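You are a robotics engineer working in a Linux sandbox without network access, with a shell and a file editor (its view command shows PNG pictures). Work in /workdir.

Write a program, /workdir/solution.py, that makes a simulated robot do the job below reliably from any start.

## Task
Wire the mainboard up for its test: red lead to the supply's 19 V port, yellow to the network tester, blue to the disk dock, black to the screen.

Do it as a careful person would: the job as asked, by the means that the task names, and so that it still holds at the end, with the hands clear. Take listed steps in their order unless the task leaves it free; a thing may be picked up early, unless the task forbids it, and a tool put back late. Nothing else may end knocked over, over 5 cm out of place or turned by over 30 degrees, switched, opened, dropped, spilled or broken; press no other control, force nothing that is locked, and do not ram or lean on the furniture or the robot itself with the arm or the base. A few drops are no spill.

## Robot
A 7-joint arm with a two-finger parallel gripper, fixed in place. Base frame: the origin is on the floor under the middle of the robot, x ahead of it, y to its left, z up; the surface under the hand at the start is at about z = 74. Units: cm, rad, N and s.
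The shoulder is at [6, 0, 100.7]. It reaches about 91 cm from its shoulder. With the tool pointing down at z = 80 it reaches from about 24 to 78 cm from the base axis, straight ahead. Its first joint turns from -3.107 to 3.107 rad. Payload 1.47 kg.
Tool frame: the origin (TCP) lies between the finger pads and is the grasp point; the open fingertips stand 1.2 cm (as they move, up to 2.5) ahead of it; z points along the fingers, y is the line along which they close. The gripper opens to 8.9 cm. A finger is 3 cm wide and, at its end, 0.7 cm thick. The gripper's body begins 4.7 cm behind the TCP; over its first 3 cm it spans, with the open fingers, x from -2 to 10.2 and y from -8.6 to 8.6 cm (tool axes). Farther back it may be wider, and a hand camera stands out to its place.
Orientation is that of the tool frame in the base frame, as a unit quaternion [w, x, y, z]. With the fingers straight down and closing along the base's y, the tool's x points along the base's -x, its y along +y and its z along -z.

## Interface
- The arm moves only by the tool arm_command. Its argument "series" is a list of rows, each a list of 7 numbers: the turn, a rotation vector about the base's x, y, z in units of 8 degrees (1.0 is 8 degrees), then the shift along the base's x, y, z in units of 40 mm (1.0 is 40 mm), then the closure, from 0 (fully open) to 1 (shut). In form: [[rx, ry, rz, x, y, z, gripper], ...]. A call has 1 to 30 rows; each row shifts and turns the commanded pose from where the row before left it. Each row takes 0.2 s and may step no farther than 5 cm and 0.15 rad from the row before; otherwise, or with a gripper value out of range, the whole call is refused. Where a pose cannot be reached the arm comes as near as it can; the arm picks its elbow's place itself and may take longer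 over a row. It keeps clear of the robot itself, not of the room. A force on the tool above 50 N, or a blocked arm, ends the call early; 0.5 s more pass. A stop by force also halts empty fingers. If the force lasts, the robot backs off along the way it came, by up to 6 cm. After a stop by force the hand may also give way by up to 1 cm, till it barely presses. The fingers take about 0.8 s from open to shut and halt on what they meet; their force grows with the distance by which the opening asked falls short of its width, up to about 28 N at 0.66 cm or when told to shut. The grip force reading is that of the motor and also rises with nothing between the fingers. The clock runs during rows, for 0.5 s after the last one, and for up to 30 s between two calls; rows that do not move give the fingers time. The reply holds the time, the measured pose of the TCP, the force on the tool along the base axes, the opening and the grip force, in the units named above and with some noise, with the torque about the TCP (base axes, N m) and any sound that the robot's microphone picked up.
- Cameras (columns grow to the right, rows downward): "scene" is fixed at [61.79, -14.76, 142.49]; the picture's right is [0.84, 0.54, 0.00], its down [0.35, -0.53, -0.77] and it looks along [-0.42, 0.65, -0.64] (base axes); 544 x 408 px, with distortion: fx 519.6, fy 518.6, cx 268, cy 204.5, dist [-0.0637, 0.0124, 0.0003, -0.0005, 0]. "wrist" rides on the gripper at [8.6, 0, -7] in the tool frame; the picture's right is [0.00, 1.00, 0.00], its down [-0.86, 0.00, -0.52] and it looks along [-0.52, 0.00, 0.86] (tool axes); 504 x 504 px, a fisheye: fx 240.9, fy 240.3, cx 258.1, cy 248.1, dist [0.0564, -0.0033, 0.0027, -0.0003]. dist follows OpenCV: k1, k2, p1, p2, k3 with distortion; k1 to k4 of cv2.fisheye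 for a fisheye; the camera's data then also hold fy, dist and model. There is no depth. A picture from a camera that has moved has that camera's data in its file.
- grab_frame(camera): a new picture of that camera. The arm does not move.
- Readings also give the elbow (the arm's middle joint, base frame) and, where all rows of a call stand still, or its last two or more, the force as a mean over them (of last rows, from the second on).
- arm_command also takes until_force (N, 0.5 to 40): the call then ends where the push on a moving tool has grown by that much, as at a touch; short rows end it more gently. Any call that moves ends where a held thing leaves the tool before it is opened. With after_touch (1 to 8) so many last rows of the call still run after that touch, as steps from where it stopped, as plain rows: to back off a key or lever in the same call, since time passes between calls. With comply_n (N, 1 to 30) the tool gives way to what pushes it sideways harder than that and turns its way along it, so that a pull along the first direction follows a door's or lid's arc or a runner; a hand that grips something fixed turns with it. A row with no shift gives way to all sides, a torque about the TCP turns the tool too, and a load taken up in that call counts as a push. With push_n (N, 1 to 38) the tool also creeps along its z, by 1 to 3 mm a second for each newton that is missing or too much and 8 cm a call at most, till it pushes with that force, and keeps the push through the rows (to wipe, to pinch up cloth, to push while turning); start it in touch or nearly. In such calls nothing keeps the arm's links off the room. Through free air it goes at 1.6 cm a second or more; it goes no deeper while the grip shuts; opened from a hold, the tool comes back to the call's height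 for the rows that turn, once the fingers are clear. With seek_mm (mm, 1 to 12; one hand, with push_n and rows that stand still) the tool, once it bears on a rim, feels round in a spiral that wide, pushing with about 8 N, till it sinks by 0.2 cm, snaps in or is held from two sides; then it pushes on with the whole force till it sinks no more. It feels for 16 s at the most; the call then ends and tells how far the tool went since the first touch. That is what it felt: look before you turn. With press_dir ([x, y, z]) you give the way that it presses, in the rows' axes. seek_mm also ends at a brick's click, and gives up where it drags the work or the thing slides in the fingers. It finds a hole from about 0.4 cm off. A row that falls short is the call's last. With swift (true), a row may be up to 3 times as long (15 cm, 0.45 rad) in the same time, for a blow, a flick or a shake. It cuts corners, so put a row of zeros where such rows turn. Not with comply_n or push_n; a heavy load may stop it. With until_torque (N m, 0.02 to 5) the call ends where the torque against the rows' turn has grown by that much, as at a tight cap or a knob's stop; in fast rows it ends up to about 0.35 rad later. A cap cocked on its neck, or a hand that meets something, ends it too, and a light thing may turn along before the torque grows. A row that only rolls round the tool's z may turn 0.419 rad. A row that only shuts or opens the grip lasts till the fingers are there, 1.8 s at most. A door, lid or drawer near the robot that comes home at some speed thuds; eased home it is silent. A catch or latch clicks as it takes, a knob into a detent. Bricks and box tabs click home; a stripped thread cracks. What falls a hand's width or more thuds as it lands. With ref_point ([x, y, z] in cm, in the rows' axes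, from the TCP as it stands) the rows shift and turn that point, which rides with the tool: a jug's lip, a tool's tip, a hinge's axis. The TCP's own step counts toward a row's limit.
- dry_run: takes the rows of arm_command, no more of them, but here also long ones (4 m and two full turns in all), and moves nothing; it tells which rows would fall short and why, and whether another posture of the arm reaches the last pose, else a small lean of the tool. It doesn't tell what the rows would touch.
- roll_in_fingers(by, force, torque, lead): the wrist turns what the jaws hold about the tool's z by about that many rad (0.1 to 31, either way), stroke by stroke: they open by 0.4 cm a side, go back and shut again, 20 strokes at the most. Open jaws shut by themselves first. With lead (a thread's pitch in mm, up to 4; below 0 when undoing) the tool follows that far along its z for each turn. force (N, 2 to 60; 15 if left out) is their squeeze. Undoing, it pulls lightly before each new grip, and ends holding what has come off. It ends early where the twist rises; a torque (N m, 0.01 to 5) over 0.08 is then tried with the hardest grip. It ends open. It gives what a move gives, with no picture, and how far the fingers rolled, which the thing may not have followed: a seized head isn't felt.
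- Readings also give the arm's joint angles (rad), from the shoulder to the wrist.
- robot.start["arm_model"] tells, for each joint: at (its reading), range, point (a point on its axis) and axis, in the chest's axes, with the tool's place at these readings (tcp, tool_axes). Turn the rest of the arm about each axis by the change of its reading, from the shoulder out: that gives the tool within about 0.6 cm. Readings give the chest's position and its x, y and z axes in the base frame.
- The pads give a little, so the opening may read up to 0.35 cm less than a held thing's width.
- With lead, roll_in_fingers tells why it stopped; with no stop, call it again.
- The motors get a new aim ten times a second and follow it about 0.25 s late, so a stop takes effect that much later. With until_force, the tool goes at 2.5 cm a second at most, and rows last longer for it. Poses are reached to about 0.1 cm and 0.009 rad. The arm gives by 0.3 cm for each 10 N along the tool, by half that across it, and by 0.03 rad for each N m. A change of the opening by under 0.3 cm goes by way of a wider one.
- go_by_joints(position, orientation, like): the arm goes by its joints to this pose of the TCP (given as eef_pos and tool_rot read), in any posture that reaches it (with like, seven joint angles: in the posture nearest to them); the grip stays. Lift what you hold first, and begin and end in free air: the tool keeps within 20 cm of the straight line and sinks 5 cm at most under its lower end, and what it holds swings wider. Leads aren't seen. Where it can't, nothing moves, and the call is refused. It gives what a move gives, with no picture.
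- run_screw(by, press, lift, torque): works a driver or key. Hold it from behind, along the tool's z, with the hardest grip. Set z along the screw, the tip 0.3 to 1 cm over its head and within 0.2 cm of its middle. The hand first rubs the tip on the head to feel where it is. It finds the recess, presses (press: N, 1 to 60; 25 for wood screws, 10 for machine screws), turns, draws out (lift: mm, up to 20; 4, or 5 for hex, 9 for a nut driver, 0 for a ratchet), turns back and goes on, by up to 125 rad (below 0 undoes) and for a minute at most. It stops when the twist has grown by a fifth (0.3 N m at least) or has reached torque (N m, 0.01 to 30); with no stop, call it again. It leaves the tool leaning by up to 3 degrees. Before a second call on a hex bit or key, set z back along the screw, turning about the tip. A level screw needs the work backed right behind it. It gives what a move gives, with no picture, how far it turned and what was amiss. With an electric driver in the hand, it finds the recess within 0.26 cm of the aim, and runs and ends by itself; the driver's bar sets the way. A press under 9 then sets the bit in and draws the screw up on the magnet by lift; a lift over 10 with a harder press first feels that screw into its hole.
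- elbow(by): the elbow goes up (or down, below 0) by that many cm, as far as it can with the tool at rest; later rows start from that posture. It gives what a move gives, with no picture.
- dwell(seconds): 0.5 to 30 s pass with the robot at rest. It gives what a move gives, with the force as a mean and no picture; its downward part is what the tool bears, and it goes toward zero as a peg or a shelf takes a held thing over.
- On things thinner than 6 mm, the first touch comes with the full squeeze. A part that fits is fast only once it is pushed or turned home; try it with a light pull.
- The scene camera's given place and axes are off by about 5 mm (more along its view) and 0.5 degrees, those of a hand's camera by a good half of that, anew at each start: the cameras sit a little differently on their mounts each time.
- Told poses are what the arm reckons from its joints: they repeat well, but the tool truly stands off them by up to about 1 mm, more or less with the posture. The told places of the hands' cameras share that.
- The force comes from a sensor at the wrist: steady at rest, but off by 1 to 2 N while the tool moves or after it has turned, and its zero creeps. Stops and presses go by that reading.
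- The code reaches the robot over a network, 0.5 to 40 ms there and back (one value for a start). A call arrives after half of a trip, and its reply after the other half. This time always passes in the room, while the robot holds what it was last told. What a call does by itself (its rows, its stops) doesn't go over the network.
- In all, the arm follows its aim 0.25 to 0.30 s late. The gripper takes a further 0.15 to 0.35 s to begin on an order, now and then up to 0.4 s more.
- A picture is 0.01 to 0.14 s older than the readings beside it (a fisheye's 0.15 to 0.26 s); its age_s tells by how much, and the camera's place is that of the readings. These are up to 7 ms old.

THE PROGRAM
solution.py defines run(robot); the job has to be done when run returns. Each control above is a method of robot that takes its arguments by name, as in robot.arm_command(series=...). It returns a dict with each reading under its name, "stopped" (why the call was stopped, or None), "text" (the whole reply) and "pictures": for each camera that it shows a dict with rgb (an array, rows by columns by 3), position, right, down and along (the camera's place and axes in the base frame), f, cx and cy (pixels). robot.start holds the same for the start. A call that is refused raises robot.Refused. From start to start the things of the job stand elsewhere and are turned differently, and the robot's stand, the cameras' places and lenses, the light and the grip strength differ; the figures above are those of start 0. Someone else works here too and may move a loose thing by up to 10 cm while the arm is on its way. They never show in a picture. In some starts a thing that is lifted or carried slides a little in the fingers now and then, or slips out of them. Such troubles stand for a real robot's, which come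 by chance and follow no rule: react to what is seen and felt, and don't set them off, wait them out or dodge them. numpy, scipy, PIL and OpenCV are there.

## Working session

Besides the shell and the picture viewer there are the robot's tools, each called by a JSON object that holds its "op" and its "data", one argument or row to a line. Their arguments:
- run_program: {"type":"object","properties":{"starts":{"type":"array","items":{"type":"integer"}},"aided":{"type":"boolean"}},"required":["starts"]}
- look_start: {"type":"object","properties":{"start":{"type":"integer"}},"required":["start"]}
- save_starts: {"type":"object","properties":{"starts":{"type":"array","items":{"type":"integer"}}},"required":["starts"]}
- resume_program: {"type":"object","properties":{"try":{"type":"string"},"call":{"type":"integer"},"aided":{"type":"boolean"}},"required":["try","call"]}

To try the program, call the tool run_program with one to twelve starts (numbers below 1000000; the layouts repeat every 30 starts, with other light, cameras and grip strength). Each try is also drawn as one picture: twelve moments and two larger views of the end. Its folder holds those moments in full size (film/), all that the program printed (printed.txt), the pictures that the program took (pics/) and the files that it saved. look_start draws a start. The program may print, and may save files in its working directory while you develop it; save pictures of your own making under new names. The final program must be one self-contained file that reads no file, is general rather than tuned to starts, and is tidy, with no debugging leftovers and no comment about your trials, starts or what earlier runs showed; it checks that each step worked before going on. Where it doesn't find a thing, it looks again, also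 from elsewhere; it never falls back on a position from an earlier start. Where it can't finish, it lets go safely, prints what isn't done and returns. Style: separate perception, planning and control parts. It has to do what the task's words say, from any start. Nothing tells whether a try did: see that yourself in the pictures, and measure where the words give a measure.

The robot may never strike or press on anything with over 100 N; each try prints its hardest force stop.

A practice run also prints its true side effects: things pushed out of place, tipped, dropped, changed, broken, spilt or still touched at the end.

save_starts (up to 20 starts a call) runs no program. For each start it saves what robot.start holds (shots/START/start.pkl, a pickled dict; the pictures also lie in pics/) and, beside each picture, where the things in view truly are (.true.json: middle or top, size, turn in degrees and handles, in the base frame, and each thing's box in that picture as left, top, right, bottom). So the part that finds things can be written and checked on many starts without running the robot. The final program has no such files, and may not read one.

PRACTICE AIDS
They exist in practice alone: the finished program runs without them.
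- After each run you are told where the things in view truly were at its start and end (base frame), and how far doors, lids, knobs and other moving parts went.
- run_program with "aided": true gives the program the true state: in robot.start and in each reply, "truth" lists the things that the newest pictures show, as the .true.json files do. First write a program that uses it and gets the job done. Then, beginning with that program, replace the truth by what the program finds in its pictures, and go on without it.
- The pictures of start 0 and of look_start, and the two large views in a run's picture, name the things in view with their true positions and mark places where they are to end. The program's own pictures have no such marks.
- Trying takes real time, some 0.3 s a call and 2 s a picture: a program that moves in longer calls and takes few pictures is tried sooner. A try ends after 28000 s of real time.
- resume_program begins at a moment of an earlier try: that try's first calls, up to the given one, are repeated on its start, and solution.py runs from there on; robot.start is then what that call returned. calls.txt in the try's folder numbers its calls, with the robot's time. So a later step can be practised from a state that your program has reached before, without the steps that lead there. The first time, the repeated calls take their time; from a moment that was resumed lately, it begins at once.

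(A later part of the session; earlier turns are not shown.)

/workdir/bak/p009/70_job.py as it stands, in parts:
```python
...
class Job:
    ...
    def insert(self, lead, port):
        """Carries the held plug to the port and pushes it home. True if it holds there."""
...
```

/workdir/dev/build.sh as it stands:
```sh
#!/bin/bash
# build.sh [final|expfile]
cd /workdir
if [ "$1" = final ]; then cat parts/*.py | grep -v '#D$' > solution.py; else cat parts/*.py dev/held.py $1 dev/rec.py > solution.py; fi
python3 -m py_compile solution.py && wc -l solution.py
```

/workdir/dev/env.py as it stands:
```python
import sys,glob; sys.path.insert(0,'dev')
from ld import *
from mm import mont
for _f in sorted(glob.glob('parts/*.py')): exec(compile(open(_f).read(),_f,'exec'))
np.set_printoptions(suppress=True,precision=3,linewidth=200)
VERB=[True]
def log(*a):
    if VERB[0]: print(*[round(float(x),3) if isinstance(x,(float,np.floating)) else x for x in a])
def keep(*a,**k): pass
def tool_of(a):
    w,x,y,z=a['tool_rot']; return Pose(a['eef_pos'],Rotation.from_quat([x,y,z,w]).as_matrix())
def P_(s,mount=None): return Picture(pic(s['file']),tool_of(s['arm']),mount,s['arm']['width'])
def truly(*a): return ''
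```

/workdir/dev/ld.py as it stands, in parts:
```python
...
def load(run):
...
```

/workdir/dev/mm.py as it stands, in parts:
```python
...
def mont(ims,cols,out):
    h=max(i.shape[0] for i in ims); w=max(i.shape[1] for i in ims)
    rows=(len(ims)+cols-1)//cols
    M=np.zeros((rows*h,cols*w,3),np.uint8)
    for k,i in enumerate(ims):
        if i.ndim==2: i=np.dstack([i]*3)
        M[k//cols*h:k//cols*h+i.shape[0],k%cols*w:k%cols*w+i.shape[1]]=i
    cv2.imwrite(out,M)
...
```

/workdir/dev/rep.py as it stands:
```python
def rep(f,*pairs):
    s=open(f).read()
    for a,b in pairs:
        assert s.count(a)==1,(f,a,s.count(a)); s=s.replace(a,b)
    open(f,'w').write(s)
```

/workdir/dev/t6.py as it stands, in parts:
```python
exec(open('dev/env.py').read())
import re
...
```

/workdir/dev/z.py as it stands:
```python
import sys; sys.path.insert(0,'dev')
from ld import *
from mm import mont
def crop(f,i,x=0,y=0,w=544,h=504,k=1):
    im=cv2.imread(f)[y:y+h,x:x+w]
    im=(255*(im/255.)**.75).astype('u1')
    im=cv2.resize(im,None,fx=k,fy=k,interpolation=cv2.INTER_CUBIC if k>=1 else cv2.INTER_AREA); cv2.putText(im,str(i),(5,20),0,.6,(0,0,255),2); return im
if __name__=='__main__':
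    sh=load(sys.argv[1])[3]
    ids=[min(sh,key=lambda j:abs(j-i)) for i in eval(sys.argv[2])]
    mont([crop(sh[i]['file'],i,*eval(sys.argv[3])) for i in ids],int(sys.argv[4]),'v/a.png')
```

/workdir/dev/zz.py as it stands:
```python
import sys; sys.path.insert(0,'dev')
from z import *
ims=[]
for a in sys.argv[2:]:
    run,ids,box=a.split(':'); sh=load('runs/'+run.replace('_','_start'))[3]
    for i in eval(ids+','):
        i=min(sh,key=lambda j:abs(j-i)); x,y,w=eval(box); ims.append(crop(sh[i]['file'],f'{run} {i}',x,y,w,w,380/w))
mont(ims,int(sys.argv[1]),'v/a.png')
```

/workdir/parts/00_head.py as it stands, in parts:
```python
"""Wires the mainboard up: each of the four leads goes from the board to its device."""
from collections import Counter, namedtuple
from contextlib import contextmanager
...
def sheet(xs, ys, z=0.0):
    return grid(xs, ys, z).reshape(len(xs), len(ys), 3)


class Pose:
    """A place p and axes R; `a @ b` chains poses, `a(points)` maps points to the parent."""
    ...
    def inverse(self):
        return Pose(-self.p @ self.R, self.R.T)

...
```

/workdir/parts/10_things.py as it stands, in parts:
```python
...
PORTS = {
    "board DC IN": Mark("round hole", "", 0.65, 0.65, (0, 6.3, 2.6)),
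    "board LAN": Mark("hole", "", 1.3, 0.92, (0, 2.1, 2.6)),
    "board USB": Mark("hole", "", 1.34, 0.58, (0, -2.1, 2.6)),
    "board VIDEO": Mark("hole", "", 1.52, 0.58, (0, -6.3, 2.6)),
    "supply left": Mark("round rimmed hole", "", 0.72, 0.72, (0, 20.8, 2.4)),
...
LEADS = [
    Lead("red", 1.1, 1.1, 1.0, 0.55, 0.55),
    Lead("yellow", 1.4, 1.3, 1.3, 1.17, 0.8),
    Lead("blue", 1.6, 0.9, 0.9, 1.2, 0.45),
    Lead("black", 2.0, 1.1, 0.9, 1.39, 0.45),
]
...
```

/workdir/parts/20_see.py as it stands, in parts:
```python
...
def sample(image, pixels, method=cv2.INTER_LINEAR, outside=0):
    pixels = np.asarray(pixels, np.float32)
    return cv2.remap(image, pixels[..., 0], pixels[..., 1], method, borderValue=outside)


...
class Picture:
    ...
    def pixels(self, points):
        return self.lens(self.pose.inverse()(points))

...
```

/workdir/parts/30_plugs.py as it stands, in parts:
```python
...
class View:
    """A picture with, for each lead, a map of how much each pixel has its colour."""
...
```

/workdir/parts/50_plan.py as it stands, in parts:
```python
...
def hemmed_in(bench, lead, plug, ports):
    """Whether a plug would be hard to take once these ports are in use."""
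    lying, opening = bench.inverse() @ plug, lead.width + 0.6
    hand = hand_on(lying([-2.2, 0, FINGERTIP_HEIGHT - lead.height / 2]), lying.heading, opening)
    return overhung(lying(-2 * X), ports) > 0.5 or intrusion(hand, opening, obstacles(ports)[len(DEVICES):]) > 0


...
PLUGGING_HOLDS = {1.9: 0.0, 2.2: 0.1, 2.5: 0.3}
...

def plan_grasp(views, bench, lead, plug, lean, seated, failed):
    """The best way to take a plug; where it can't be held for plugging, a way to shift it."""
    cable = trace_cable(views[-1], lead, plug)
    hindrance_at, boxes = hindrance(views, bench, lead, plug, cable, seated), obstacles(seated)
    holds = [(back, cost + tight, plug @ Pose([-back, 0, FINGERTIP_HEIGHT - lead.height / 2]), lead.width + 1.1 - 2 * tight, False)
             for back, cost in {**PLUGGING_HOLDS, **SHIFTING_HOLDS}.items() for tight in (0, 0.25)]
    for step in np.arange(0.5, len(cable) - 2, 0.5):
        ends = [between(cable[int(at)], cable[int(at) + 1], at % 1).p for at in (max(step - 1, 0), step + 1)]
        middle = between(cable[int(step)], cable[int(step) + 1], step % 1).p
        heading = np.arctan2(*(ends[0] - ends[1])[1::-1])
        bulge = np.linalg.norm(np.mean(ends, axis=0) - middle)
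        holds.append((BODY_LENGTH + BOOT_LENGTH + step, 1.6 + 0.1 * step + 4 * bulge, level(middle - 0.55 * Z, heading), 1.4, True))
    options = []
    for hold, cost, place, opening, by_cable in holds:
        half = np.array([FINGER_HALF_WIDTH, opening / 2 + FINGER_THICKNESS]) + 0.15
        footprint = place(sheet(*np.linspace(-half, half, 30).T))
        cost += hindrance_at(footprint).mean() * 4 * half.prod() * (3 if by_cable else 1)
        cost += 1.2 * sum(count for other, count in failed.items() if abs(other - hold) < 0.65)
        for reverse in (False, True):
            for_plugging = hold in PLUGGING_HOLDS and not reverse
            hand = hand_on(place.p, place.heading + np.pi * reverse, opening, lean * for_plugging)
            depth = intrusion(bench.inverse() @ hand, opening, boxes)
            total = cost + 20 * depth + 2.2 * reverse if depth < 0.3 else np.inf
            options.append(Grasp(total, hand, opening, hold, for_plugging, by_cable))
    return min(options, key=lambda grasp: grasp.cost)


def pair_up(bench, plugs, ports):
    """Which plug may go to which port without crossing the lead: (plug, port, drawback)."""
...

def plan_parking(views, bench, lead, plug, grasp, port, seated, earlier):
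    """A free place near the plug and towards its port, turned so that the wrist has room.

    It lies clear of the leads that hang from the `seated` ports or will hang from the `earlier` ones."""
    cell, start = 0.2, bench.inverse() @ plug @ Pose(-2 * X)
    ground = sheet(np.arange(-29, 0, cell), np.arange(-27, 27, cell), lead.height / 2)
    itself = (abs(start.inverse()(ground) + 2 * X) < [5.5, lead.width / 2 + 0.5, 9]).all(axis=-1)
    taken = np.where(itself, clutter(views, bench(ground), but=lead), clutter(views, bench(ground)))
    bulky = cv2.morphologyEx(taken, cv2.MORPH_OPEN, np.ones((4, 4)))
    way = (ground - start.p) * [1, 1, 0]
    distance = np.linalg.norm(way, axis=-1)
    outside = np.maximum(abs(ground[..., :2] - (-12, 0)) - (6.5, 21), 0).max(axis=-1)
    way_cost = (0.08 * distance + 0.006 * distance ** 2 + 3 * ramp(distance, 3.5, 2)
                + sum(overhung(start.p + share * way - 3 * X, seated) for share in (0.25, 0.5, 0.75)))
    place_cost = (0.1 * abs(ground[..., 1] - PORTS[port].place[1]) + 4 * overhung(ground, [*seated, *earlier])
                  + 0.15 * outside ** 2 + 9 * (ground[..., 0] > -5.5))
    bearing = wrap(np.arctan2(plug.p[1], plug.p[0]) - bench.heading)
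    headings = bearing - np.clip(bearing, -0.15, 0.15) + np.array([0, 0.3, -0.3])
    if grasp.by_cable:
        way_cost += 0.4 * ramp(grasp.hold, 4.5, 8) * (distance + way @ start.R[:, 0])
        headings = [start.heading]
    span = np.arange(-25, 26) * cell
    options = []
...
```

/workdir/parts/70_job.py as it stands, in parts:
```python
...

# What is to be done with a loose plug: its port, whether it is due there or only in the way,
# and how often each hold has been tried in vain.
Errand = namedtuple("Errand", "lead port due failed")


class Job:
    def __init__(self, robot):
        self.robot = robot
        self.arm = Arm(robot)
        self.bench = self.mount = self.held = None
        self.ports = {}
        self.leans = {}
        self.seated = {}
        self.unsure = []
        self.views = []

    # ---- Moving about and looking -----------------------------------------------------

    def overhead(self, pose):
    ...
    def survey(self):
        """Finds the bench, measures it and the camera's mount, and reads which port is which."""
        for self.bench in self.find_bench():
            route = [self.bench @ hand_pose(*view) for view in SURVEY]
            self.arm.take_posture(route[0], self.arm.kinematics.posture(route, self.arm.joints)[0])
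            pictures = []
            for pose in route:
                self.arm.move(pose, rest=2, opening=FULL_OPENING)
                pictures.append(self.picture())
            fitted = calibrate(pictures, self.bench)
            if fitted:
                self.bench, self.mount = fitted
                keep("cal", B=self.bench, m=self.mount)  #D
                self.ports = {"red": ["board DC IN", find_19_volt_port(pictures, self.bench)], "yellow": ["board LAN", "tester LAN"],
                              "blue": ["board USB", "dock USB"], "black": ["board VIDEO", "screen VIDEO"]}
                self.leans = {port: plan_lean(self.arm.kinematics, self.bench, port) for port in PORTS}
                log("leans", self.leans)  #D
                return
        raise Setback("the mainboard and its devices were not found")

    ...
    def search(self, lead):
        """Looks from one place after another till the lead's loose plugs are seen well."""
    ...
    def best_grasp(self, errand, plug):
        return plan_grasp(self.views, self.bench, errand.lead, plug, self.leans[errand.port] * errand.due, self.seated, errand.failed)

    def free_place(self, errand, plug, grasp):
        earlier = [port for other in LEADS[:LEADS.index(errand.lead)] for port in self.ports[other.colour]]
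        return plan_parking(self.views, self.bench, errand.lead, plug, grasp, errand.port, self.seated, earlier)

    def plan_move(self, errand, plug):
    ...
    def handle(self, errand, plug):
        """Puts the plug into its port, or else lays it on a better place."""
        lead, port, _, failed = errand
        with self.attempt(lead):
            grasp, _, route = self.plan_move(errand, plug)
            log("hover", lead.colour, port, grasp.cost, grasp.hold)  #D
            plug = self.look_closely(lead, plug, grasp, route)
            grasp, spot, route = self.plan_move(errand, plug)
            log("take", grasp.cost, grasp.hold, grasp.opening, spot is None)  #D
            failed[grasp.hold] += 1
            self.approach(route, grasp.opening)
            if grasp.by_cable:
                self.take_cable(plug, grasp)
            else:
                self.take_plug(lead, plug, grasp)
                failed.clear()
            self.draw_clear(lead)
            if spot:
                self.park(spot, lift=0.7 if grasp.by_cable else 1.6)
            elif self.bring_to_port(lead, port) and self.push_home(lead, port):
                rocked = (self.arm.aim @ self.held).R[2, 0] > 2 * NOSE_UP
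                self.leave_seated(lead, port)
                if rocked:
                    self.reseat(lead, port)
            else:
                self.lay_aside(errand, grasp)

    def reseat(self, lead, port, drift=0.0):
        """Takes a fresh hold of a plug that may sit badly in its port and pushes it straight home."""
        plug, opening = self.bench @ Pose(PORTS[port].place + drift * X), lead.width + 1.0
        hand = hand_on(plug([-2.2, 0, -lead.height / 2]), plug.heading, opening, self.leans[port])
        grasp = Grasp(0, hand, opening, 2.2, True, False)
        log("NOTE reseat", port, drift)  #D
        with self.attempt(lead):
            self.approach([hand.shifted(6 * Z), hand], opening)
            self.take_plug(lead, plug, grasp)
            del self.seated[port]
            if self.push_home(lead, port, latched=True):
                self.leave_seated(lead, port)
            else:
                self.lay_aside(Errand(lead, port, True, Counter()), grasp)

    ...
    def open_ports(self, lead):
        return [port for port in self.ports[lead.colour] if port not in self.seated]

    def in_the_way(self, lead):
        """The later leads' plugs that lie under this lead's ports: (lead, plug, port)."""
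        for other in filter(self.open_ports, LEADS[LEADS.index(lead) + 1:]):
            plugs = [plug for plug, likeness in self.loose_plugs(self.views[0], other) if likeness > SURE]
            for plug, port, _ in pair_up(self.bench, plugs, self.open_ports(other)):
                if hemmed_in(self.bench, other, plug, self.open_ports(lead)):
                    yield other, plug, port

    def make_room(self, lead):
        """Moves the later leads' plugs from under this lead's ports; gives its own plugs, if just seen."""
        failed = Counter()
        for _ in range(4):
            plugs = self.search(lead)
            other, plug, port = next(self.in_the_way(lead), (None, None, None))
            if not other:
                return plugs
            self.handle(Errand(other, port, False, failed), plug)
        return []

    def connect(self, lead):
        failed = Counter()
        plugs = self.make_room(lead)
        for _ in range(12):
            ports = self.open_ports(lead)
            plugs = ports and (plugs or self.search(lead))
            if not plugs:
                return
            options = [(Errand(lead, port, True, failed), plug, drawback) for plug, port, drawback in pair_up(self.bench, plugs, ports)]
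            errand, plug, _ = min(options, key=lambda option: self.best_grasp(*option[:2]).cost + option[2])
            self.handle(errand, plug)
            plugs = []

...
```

View /workdir/v/a.png

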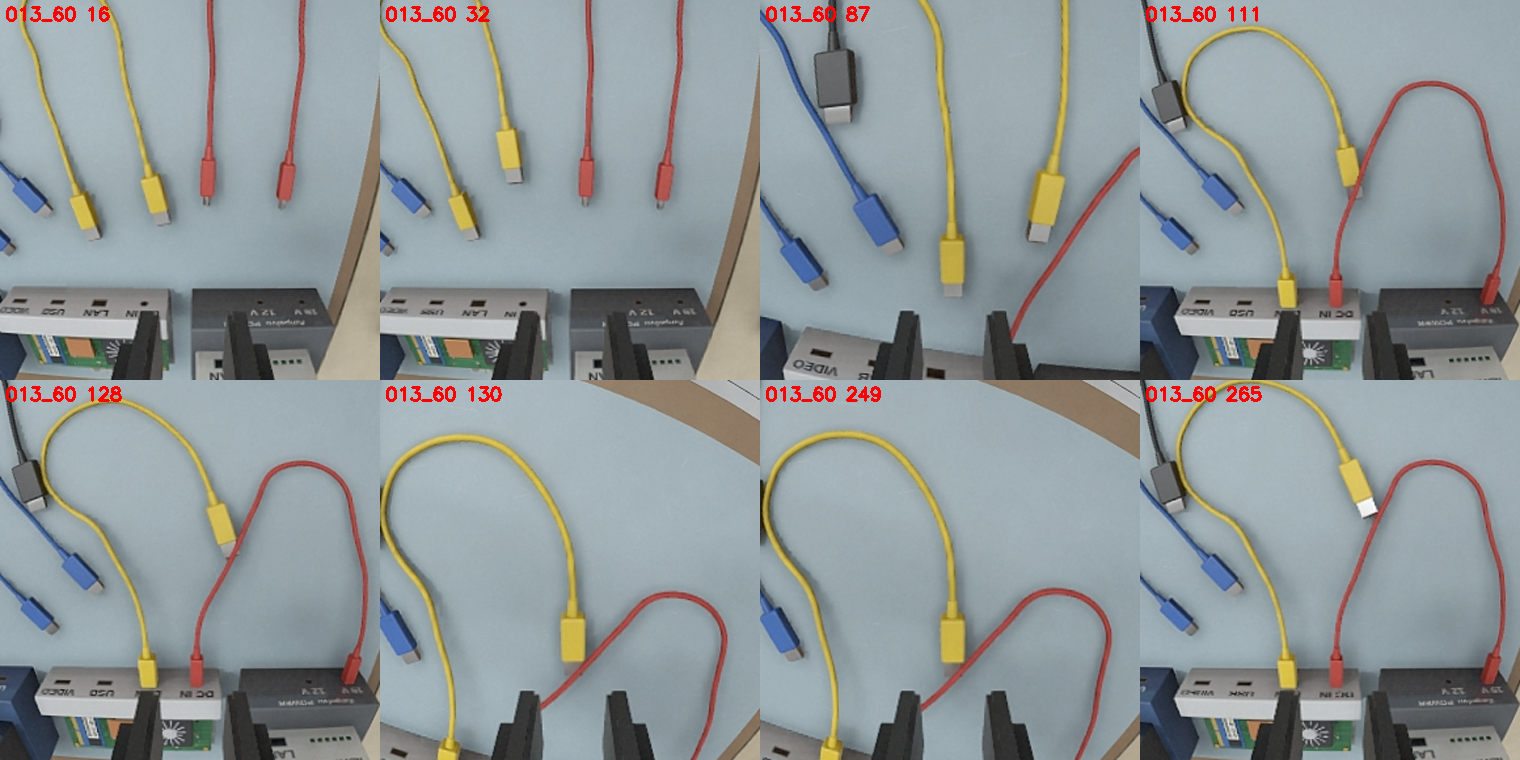

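```bash
cd /workdir && grep -n "hover\|take \|park\|cand blue" runs/013_start98/log.txt | sed -n 1,60p | cut -d: -f2- | cut -c1-120 | awk '{n=substr($1,2)+0} n>=30&&n<=225' ; python3 dev/zz.py 4 013_98:32,51,154,156,177,190,192,214:90,40,290
```

```text
[32] cand blue [-3.743 -4.251] -25 0.879 true: d[ 0.01 -0.01 -0.08] yaw 0 tilt 90 h 0.9
[32] cand blue [-1.118  1.383] -25 0.856 true: d[ 0.06  0.03 -0.08] yaw 0 tilt 90 h 0.9
[32] hover blue board USB 0.1 2.2
[34] cand blue [-3.793 -4.232] -25 0.911 true: d[ 0.07 -0.01 -0.08] yaw 0 tilt 90 h 0.9
[34] cand blue [-1.166  1.399] -25 0.908 true: d[ 0.11  0.04 -0.08] yaw 0 tilt 90 h 0.9
[34] take 0.1 2.2 2.7 False
[41] park  [-1.813  1.354  0.839] [-9.289 -4.591  0.45 ]
[50] cand blue [-6.818 -2.848] -9 0.759 true: d[ 0.04 -0.08 -0.08] yaw 0 tilt 90 h 0.9
[50] cand blue [-9.288 -5.101] -35 0.687 true: d[-0.   -0.03  0.02] yaw -1 tilt 87 h 1.1
[50] hover red supply left 0.167 1.9
[52] take 0.736 1.9 2.2 True
[76] hover red board DC IN 0.588 1.9
[78] take 0.865 1.9 2.2 True
[102] cand blue [-6.766 -2.904] -9 0.817 true: d[-0.02 -0.04 -0.08] yaw 0 tilt 90 h 0.9
[102] cand blue [-9.221 -5.12 ] -35 0.758 true: d[-0.07 -0.05  0.02] yaw -1 tilt 87 h 1.1
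[102] hover yellow board LAN 0.18 1.9
[104] take 0.135 1.9 2.5 True
[128] hover yellow tester LAN 0.057 1.9
[130] take 0.047 1.9 2.5 True
[154] cand blue [-9.205 -5.167] -36 0.8 true: d[-0.11 -0.05  0.02] yaw -0 tilt 87 h 1.1
[154] cand blue [-6.779 -2.908] -9 0.748 true: d[-0.01 -0.03 -0.08] yaw 0 tilt 90 h 0.9
[154] hover blue dock USB 2.24 5.5
[156] cand blue [-6.843 -2.934] -9 0.817 true: d[ 0.05  0.01 -0.08] yaw 0 tilt 90 h 0.9
[156] cand blue [-9.27  -5.209] -36 0.8 true: d[-0.08  0.02  0.02] yaw -0 tilt 87 h 1.1
[156] take 2.144 5.5 1.4 False
[164] cand blue [-9.288 -5.234] -37 0.804 true: d[-0.08  0.02  0.02] yaw 1 tilt 87 h 1.1
[164] cand blue [-6.809 -2.97 ] -10 0.743 true: d[ 0.01  0.01 -0.08] yaw 0 tilt 90 h 0.9
[164] hover blue dock USB 2.3 11.0
[166] cand blue [-6.845 -2.891] -9 0.826 true: d[ 0.06 -0.04 -0.08] yaw -1 tilt 90 h 0.9
[166] cand blue [-9.27  -5.209] -36 0.798 true: d[-0.08  0.02  0.02] yaw -0 tilt 87 h 1.1
[166] take 2.278 6.5 1.4 False
[174] cand blue [-9.236 -5.197] -36 0.806 true: d[-0.   -0.03  0.02] yaw -0 tilt 87 h 1.1
[174] cand blue [-6.798 -2.901] -9 0.75 true: d[ 0.07  0.05 -0.08] yaw -1 tilt 90 h 0.9
[174] hover blue dock USB 2.3 11.0
[176] cand blue [-6.798 -2.901] -9 0.837 true: d[ 0.07  0.05 -0.08] yaw -1 tilt 90 h 0.9
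[176] cand blue [-9.257 -5.211] -36 0.81 true: d[ 0.01 -0.    0.02] yaw -0 tilt 87 h 1.1
[176] take 2.307 10.0 1.4 False
[181] park  [-9.257 -5.211  0.45 ] [-12.576  -4.168   0.45 ]
[190] cand blue [-12.721  -4.442] -42 0.909 true: d[ 0.02 -0.05  0.02] yaw 2 tilt 88 h 1.1
[190] cand blue [-8.374 -2.461] -7 0.909 true: d[ 0.04  0.02 -0.08] yaw -0 tilt 90 h 0.9
[190] hover blue board USB 0.0 1.9
[192] cand blue [-8.389 -2.419] -7 0.939 true: d[ 0.06 -0.02 -0.08] yaw -0 tilt 90 h 0.9
[192] cand blue [-12.751  -4.415] -42 0.921 true: d[ 0.06 -0.05  0.02] yaw 2 tilt 88 h 1.1
[192] take 0.0 1.9 2.7 True
[216] cand blue [-8.56 -8.94] -90 0.907 true: d[ 0.03 -0.11  0.22] yaw 4 tilt 79 h 1.8
[216] hover blue dock USB 0.0 1.9
[219] cand blue [-8.556 -8.896] -85 0.891 true: d[0.07 0.   0.22] yaw -1 tilt 79 h 1.8
[219] take 0.0 1.9 2.7 True
```

View /workdir/v/a.png

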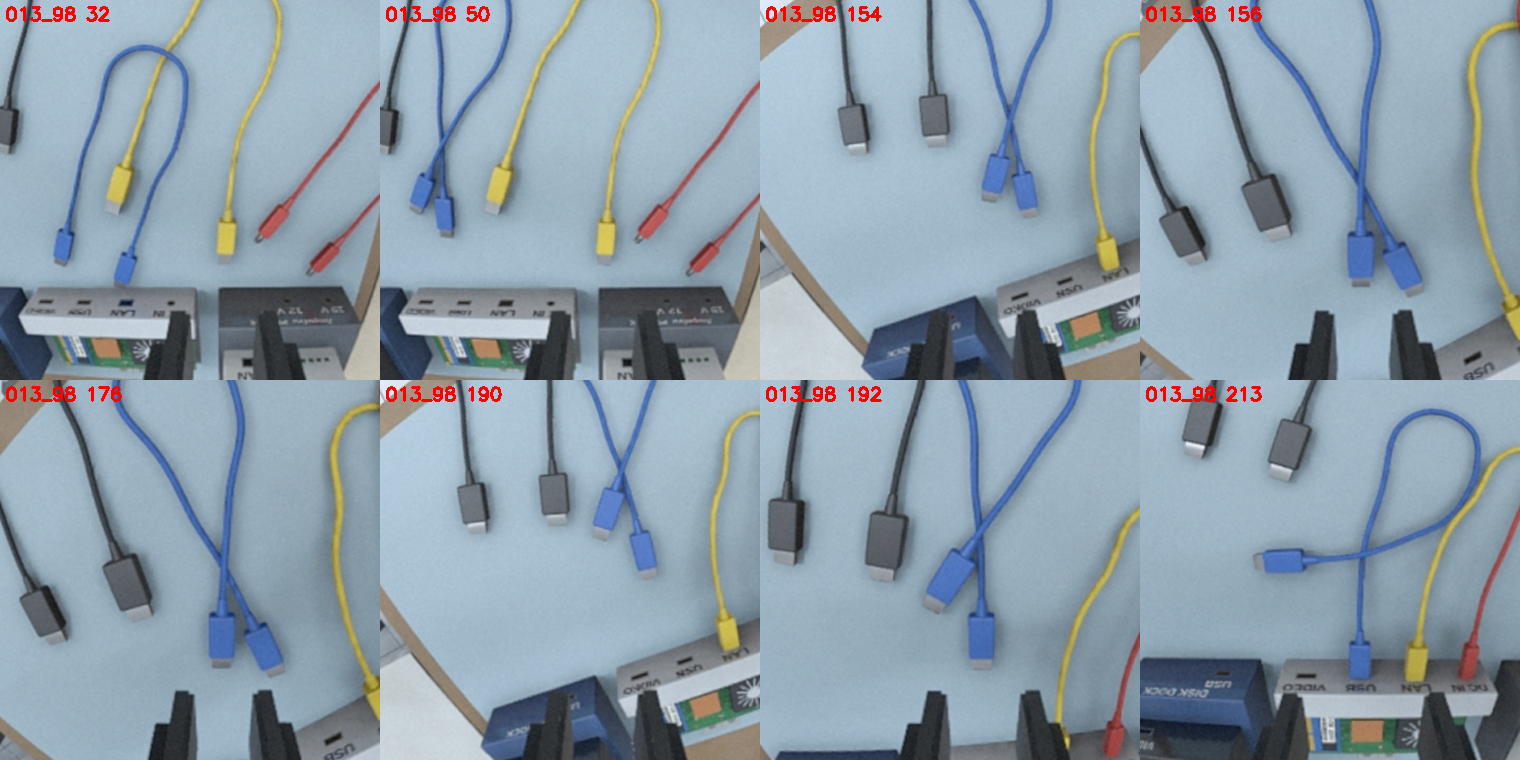

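```bash
cd /workdir && cp -r parts bak/p013 && cat > /tmp/e.py <<'E'
import sys; sys.path.insert(0,'dev')
from rep import rep
rep('parts/50_plan.py',
('''def plan_grasp(views, bench, lead, plug, lean, seated, failed):
    """The best way to take a plug; where it can't be held for plugging, a way to shift it."""
''','''def plan_grasp(views, bench, lead, plug, lean, seated, in_vain):
    """The best way to take a plug; where it can't be held for plugging, a way to shift it.

    It shuns the holds that were tried `in_vain`, and to a degree their like."""
'''),
('''        cost += 1.2 * sum(count for other, count in failed.items() if abs(other - hold) < 0.65)
''','''        cost += sum(0.9 * (abs(other - hold) < 0.65) + 0.4 * ((other in PLUGGING_HOLDS) == (hold in PLUGGING_HOLDS)) for other in in_vain)
'''),
('''grasp, port, seated, earlier):''','''grasp, port, seated, reserved):'''),
('''will hang from the `earlier` ones."""''','''will hang from the `reserved` ones."""'''),
('[*seated, *earlier]','[*seated, *reserved]'))
rep('parts/00_head.py',('from collections import Counter, namedtuple','from collections import namedtuple'))
rep('parts/70_job.py',
('''# What is to be done with a loose plug: its port, whether it is due there or only in the way,
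# and how often each hold has been tried in vain.
Errand = namedtuple("Errand", "lead port due failed")
''','''# What is to be done with a loose plug: its port, and whether it is due there or only in the way.
Errand = namedtuple("Errand", "lead port due")
'''),
('''        self.views = []

''','''        self.views = []
        self.tried = {lead: [] for lead in LEADS}

'''),
('''        return plan_grasp(self.views, self.bench, errand.lead, plug, self.leans[errand.port] * errand.due, self.seated, errand.failed)
''','''        in_vain = [hold for place, hold in self.tried[errand.lead] if np.linalg.norm(place - plug.p) < 1.5]
        return plan_grasp(self.views, self.bench, errand.lead, plug, self.leans[errand.port] * errand.due, self.seated, in_vain)
'''),
('''        earlier = [port for other in LEADS[:LEADS.index(errand.lead)] for port in self.ports[other.colour]]
        return plan_parking(self.views, self.bench, errand.lead, plug, grasp, errand.port, self.seated, earlier)
''','''        reserved = [port for lead in LEADS[:LEADS.index(errand.lead) + 1] for port in self.ports[lead.colour] if port != errand.port]
        return plan_parking(self.views, self.bench, errand.lead, plug, grasp, errand.port, self.seated, reserved)
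'''),
('lead, port, _, failed = errand','lead, port, _ = errand'),
('''            failed[grasp.hold] += 1
''','''            self.tried[lead].append((plug.p, grasp.hold))
'''),
('''                failed.clear()
''',''),
('Errand(lead, port, True, Counter())','Errand(lead, port, True)'),
('''        """The later leads' plugs that lie under this lead's ports: (lead, plug, port)."""''',
 '''        """The later leads' plugs that lie under this lead's ports, each after its mate if that bars its way."""'''),
('''            for plug, port, _ in pair_up(self.bench, plugs, self.open_ports(other)):
                if hemmed_in(self.bench, other, plug, self.open_ports(lead)):
                    yield other, plug, port
''','''            ends = [(Errand(other, port, False), plug) for plug, port, _ in pair_up(self.bench, plugs, self.open_ports(other))]
            for errand, plug in ends:
                if hemmed_in(self.bench, other, plug, self.open_ports(lead)):
                    yield from (end for end in ends if end[0] != errand and hemmed_in(self.bench, other, end[1], [errand.port]))
                    yield errand, plug
'''),
('''        failed = Counter()
        for _ in range(4):
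            plugs = self.search(lead)
            other, plug, port = next(self.in_the_way(lead), (None, None, None))
            if not other:
                return plugs
            self.handle(Errand(other, port, False, failed), plug)
''','''        for _ in range(5):
            plugs = self.search(lead)
            errand, plug = next(self.in_the_way(lead), (None, None))
            if not errand:
                return plugs
            self.handle(errand, plug)
'''),
('''        failed = Counter()
        plugs = self.make_room''','''        plugs = self.make_room'''),
('Errand(lead, port, True, failed)','Errand(lead, port, True)'))
E
python3 /tmp/e.py && dev/build.sh && cat > dev/t13.py <<'E'
exec(open('dev/env.py').read())
VERB[0]=False
PP={"red": ["board DC IN","supply left"], "yellow": ["board LAN", "tester LAN"],"blue": ["board USB", "dock USB"], "black": ["board VIDEO", "screen VIDEO"]}
ims=[];done=set()
for d in sorted(glob.glob('runs/0*'),reverse=True):
    n=int(d.split('start')[1])%30
    if n in done or int(d[5:8])<8: continue
    i=next((int(l.split()[0][1:-1]) for l in open(d+'/log.txt') if ' hover ' in l),None)
    st,rec,notes,sh=load(d); B,m=[Pose(*notes[0][2][k]) for k in 'Bm']
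    if i not in sh: continue
    done.add(n)
    J=Job.__new__(Job); J.bench=B;J.ports=PP;J.seated={};J.views=[View(P_(sh[i],m),B)];J.tried={l:[] for l in LEADS};J.leans={p:0 for p in PORTS}
    L=list(J.in_the_way(LEADS[0]))
    print(n,d,[(e.lead.colour,e.port,B.inverse()(p.p)[:2].round(1).tolist()) for e,p in L])
    if not L: continue
    k=8;y0=24
    G=sheet(3-np.arange(30*k)/k,y0-np.arange(42*k)/k,.5); P=J.views[0].picture
    im=sample(P.rgb,P.pixels(B(G)),cv2.INTER_CUBIC).clip(0,255).astype('u1')[:,:,::-1].copy()
    def px(pts): q=B.inverse()(pts); return np.c_[(y0-q[:,1])*k,(3-q[:,0])*k].round().astype(np.int32)
    for e,p in L:
        g=J.best_grasp(e,p); s=J.free_place(e,p,g)
        cv2.polylines(im,[px(s([(0,-.7,0),(1,0,0),(0,.7,0),(-3,.7,0),(-3,-.7,0)]))],True,(255,0,255),1)
        cv2.polylines(im,[px([p(-1.5*X),s(-1.5*X)])],False,(255,255,255),1)
    cv2.putText(im,str(n),(3,14),0,.5,(255,255,255),1); ims.append(im)
mont(ims,4,'v/a.png')
E
python3 dev/t13.py
```

```text
1348 solution.py
8 runs/013_start98 [('yellow', 'tester LAN', [-6.7, 8.0])]
1 runs/013_start61 [('yellow', 'tester LAN', [-3.1, 8.1])]
0 runs/013_start60 [('yellow', 'tester LAN', [-8.3, 8.1])]
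19 runs/013_start49 []
9 runs/012_start39 [('yellow', 'board LAN', [-6.6, 2.5]), ('yellow', 'tester LAN', [-2.8, 7.4])]
6 runs/012_start36 [('yellow', 'tester LAN', [-6.2, 8.0])]
5 runs/012_start35 [('yellow', 'board LAN', [-4.9, 3.0]), ('yellow', 'tester LAN', [-2.0, 8.4])]
4 runs/012_start34 []
10 runs/011_start70 [('yellow', 'board LAN', [-2.7, 5.5])]
3 runs/011_start33 [('yellow', 'tester LAN', [-5.0, 8.3])]
2 runs/011_start32 [('yellow', 'tester LAN', [-3.5, 8.5])]
16 runs/010_start46 []
12 runs/010_start42 [('yellow', 'tester LAN', [-4.8, 8.2])]
7 runs/010_start37 []
18 runs/010_start18 [('yellow', 'tester LAN', [-3.6, 8.5])]
17 runs/010_start17 [('yellow', 'board LAN', [-4.0, 5.8])]
15 runs/009_start15 [('yellow', 'board LAN', [-3.6, 4.2])]
14 runs/009_start14 [('yellow', 'tester LAN', [-5.7, 7.2])]
13 runs/009_start13 [('yellow', 'tester LAN', [-1.7, 6.8])]
11 runs/009_start11 []
```

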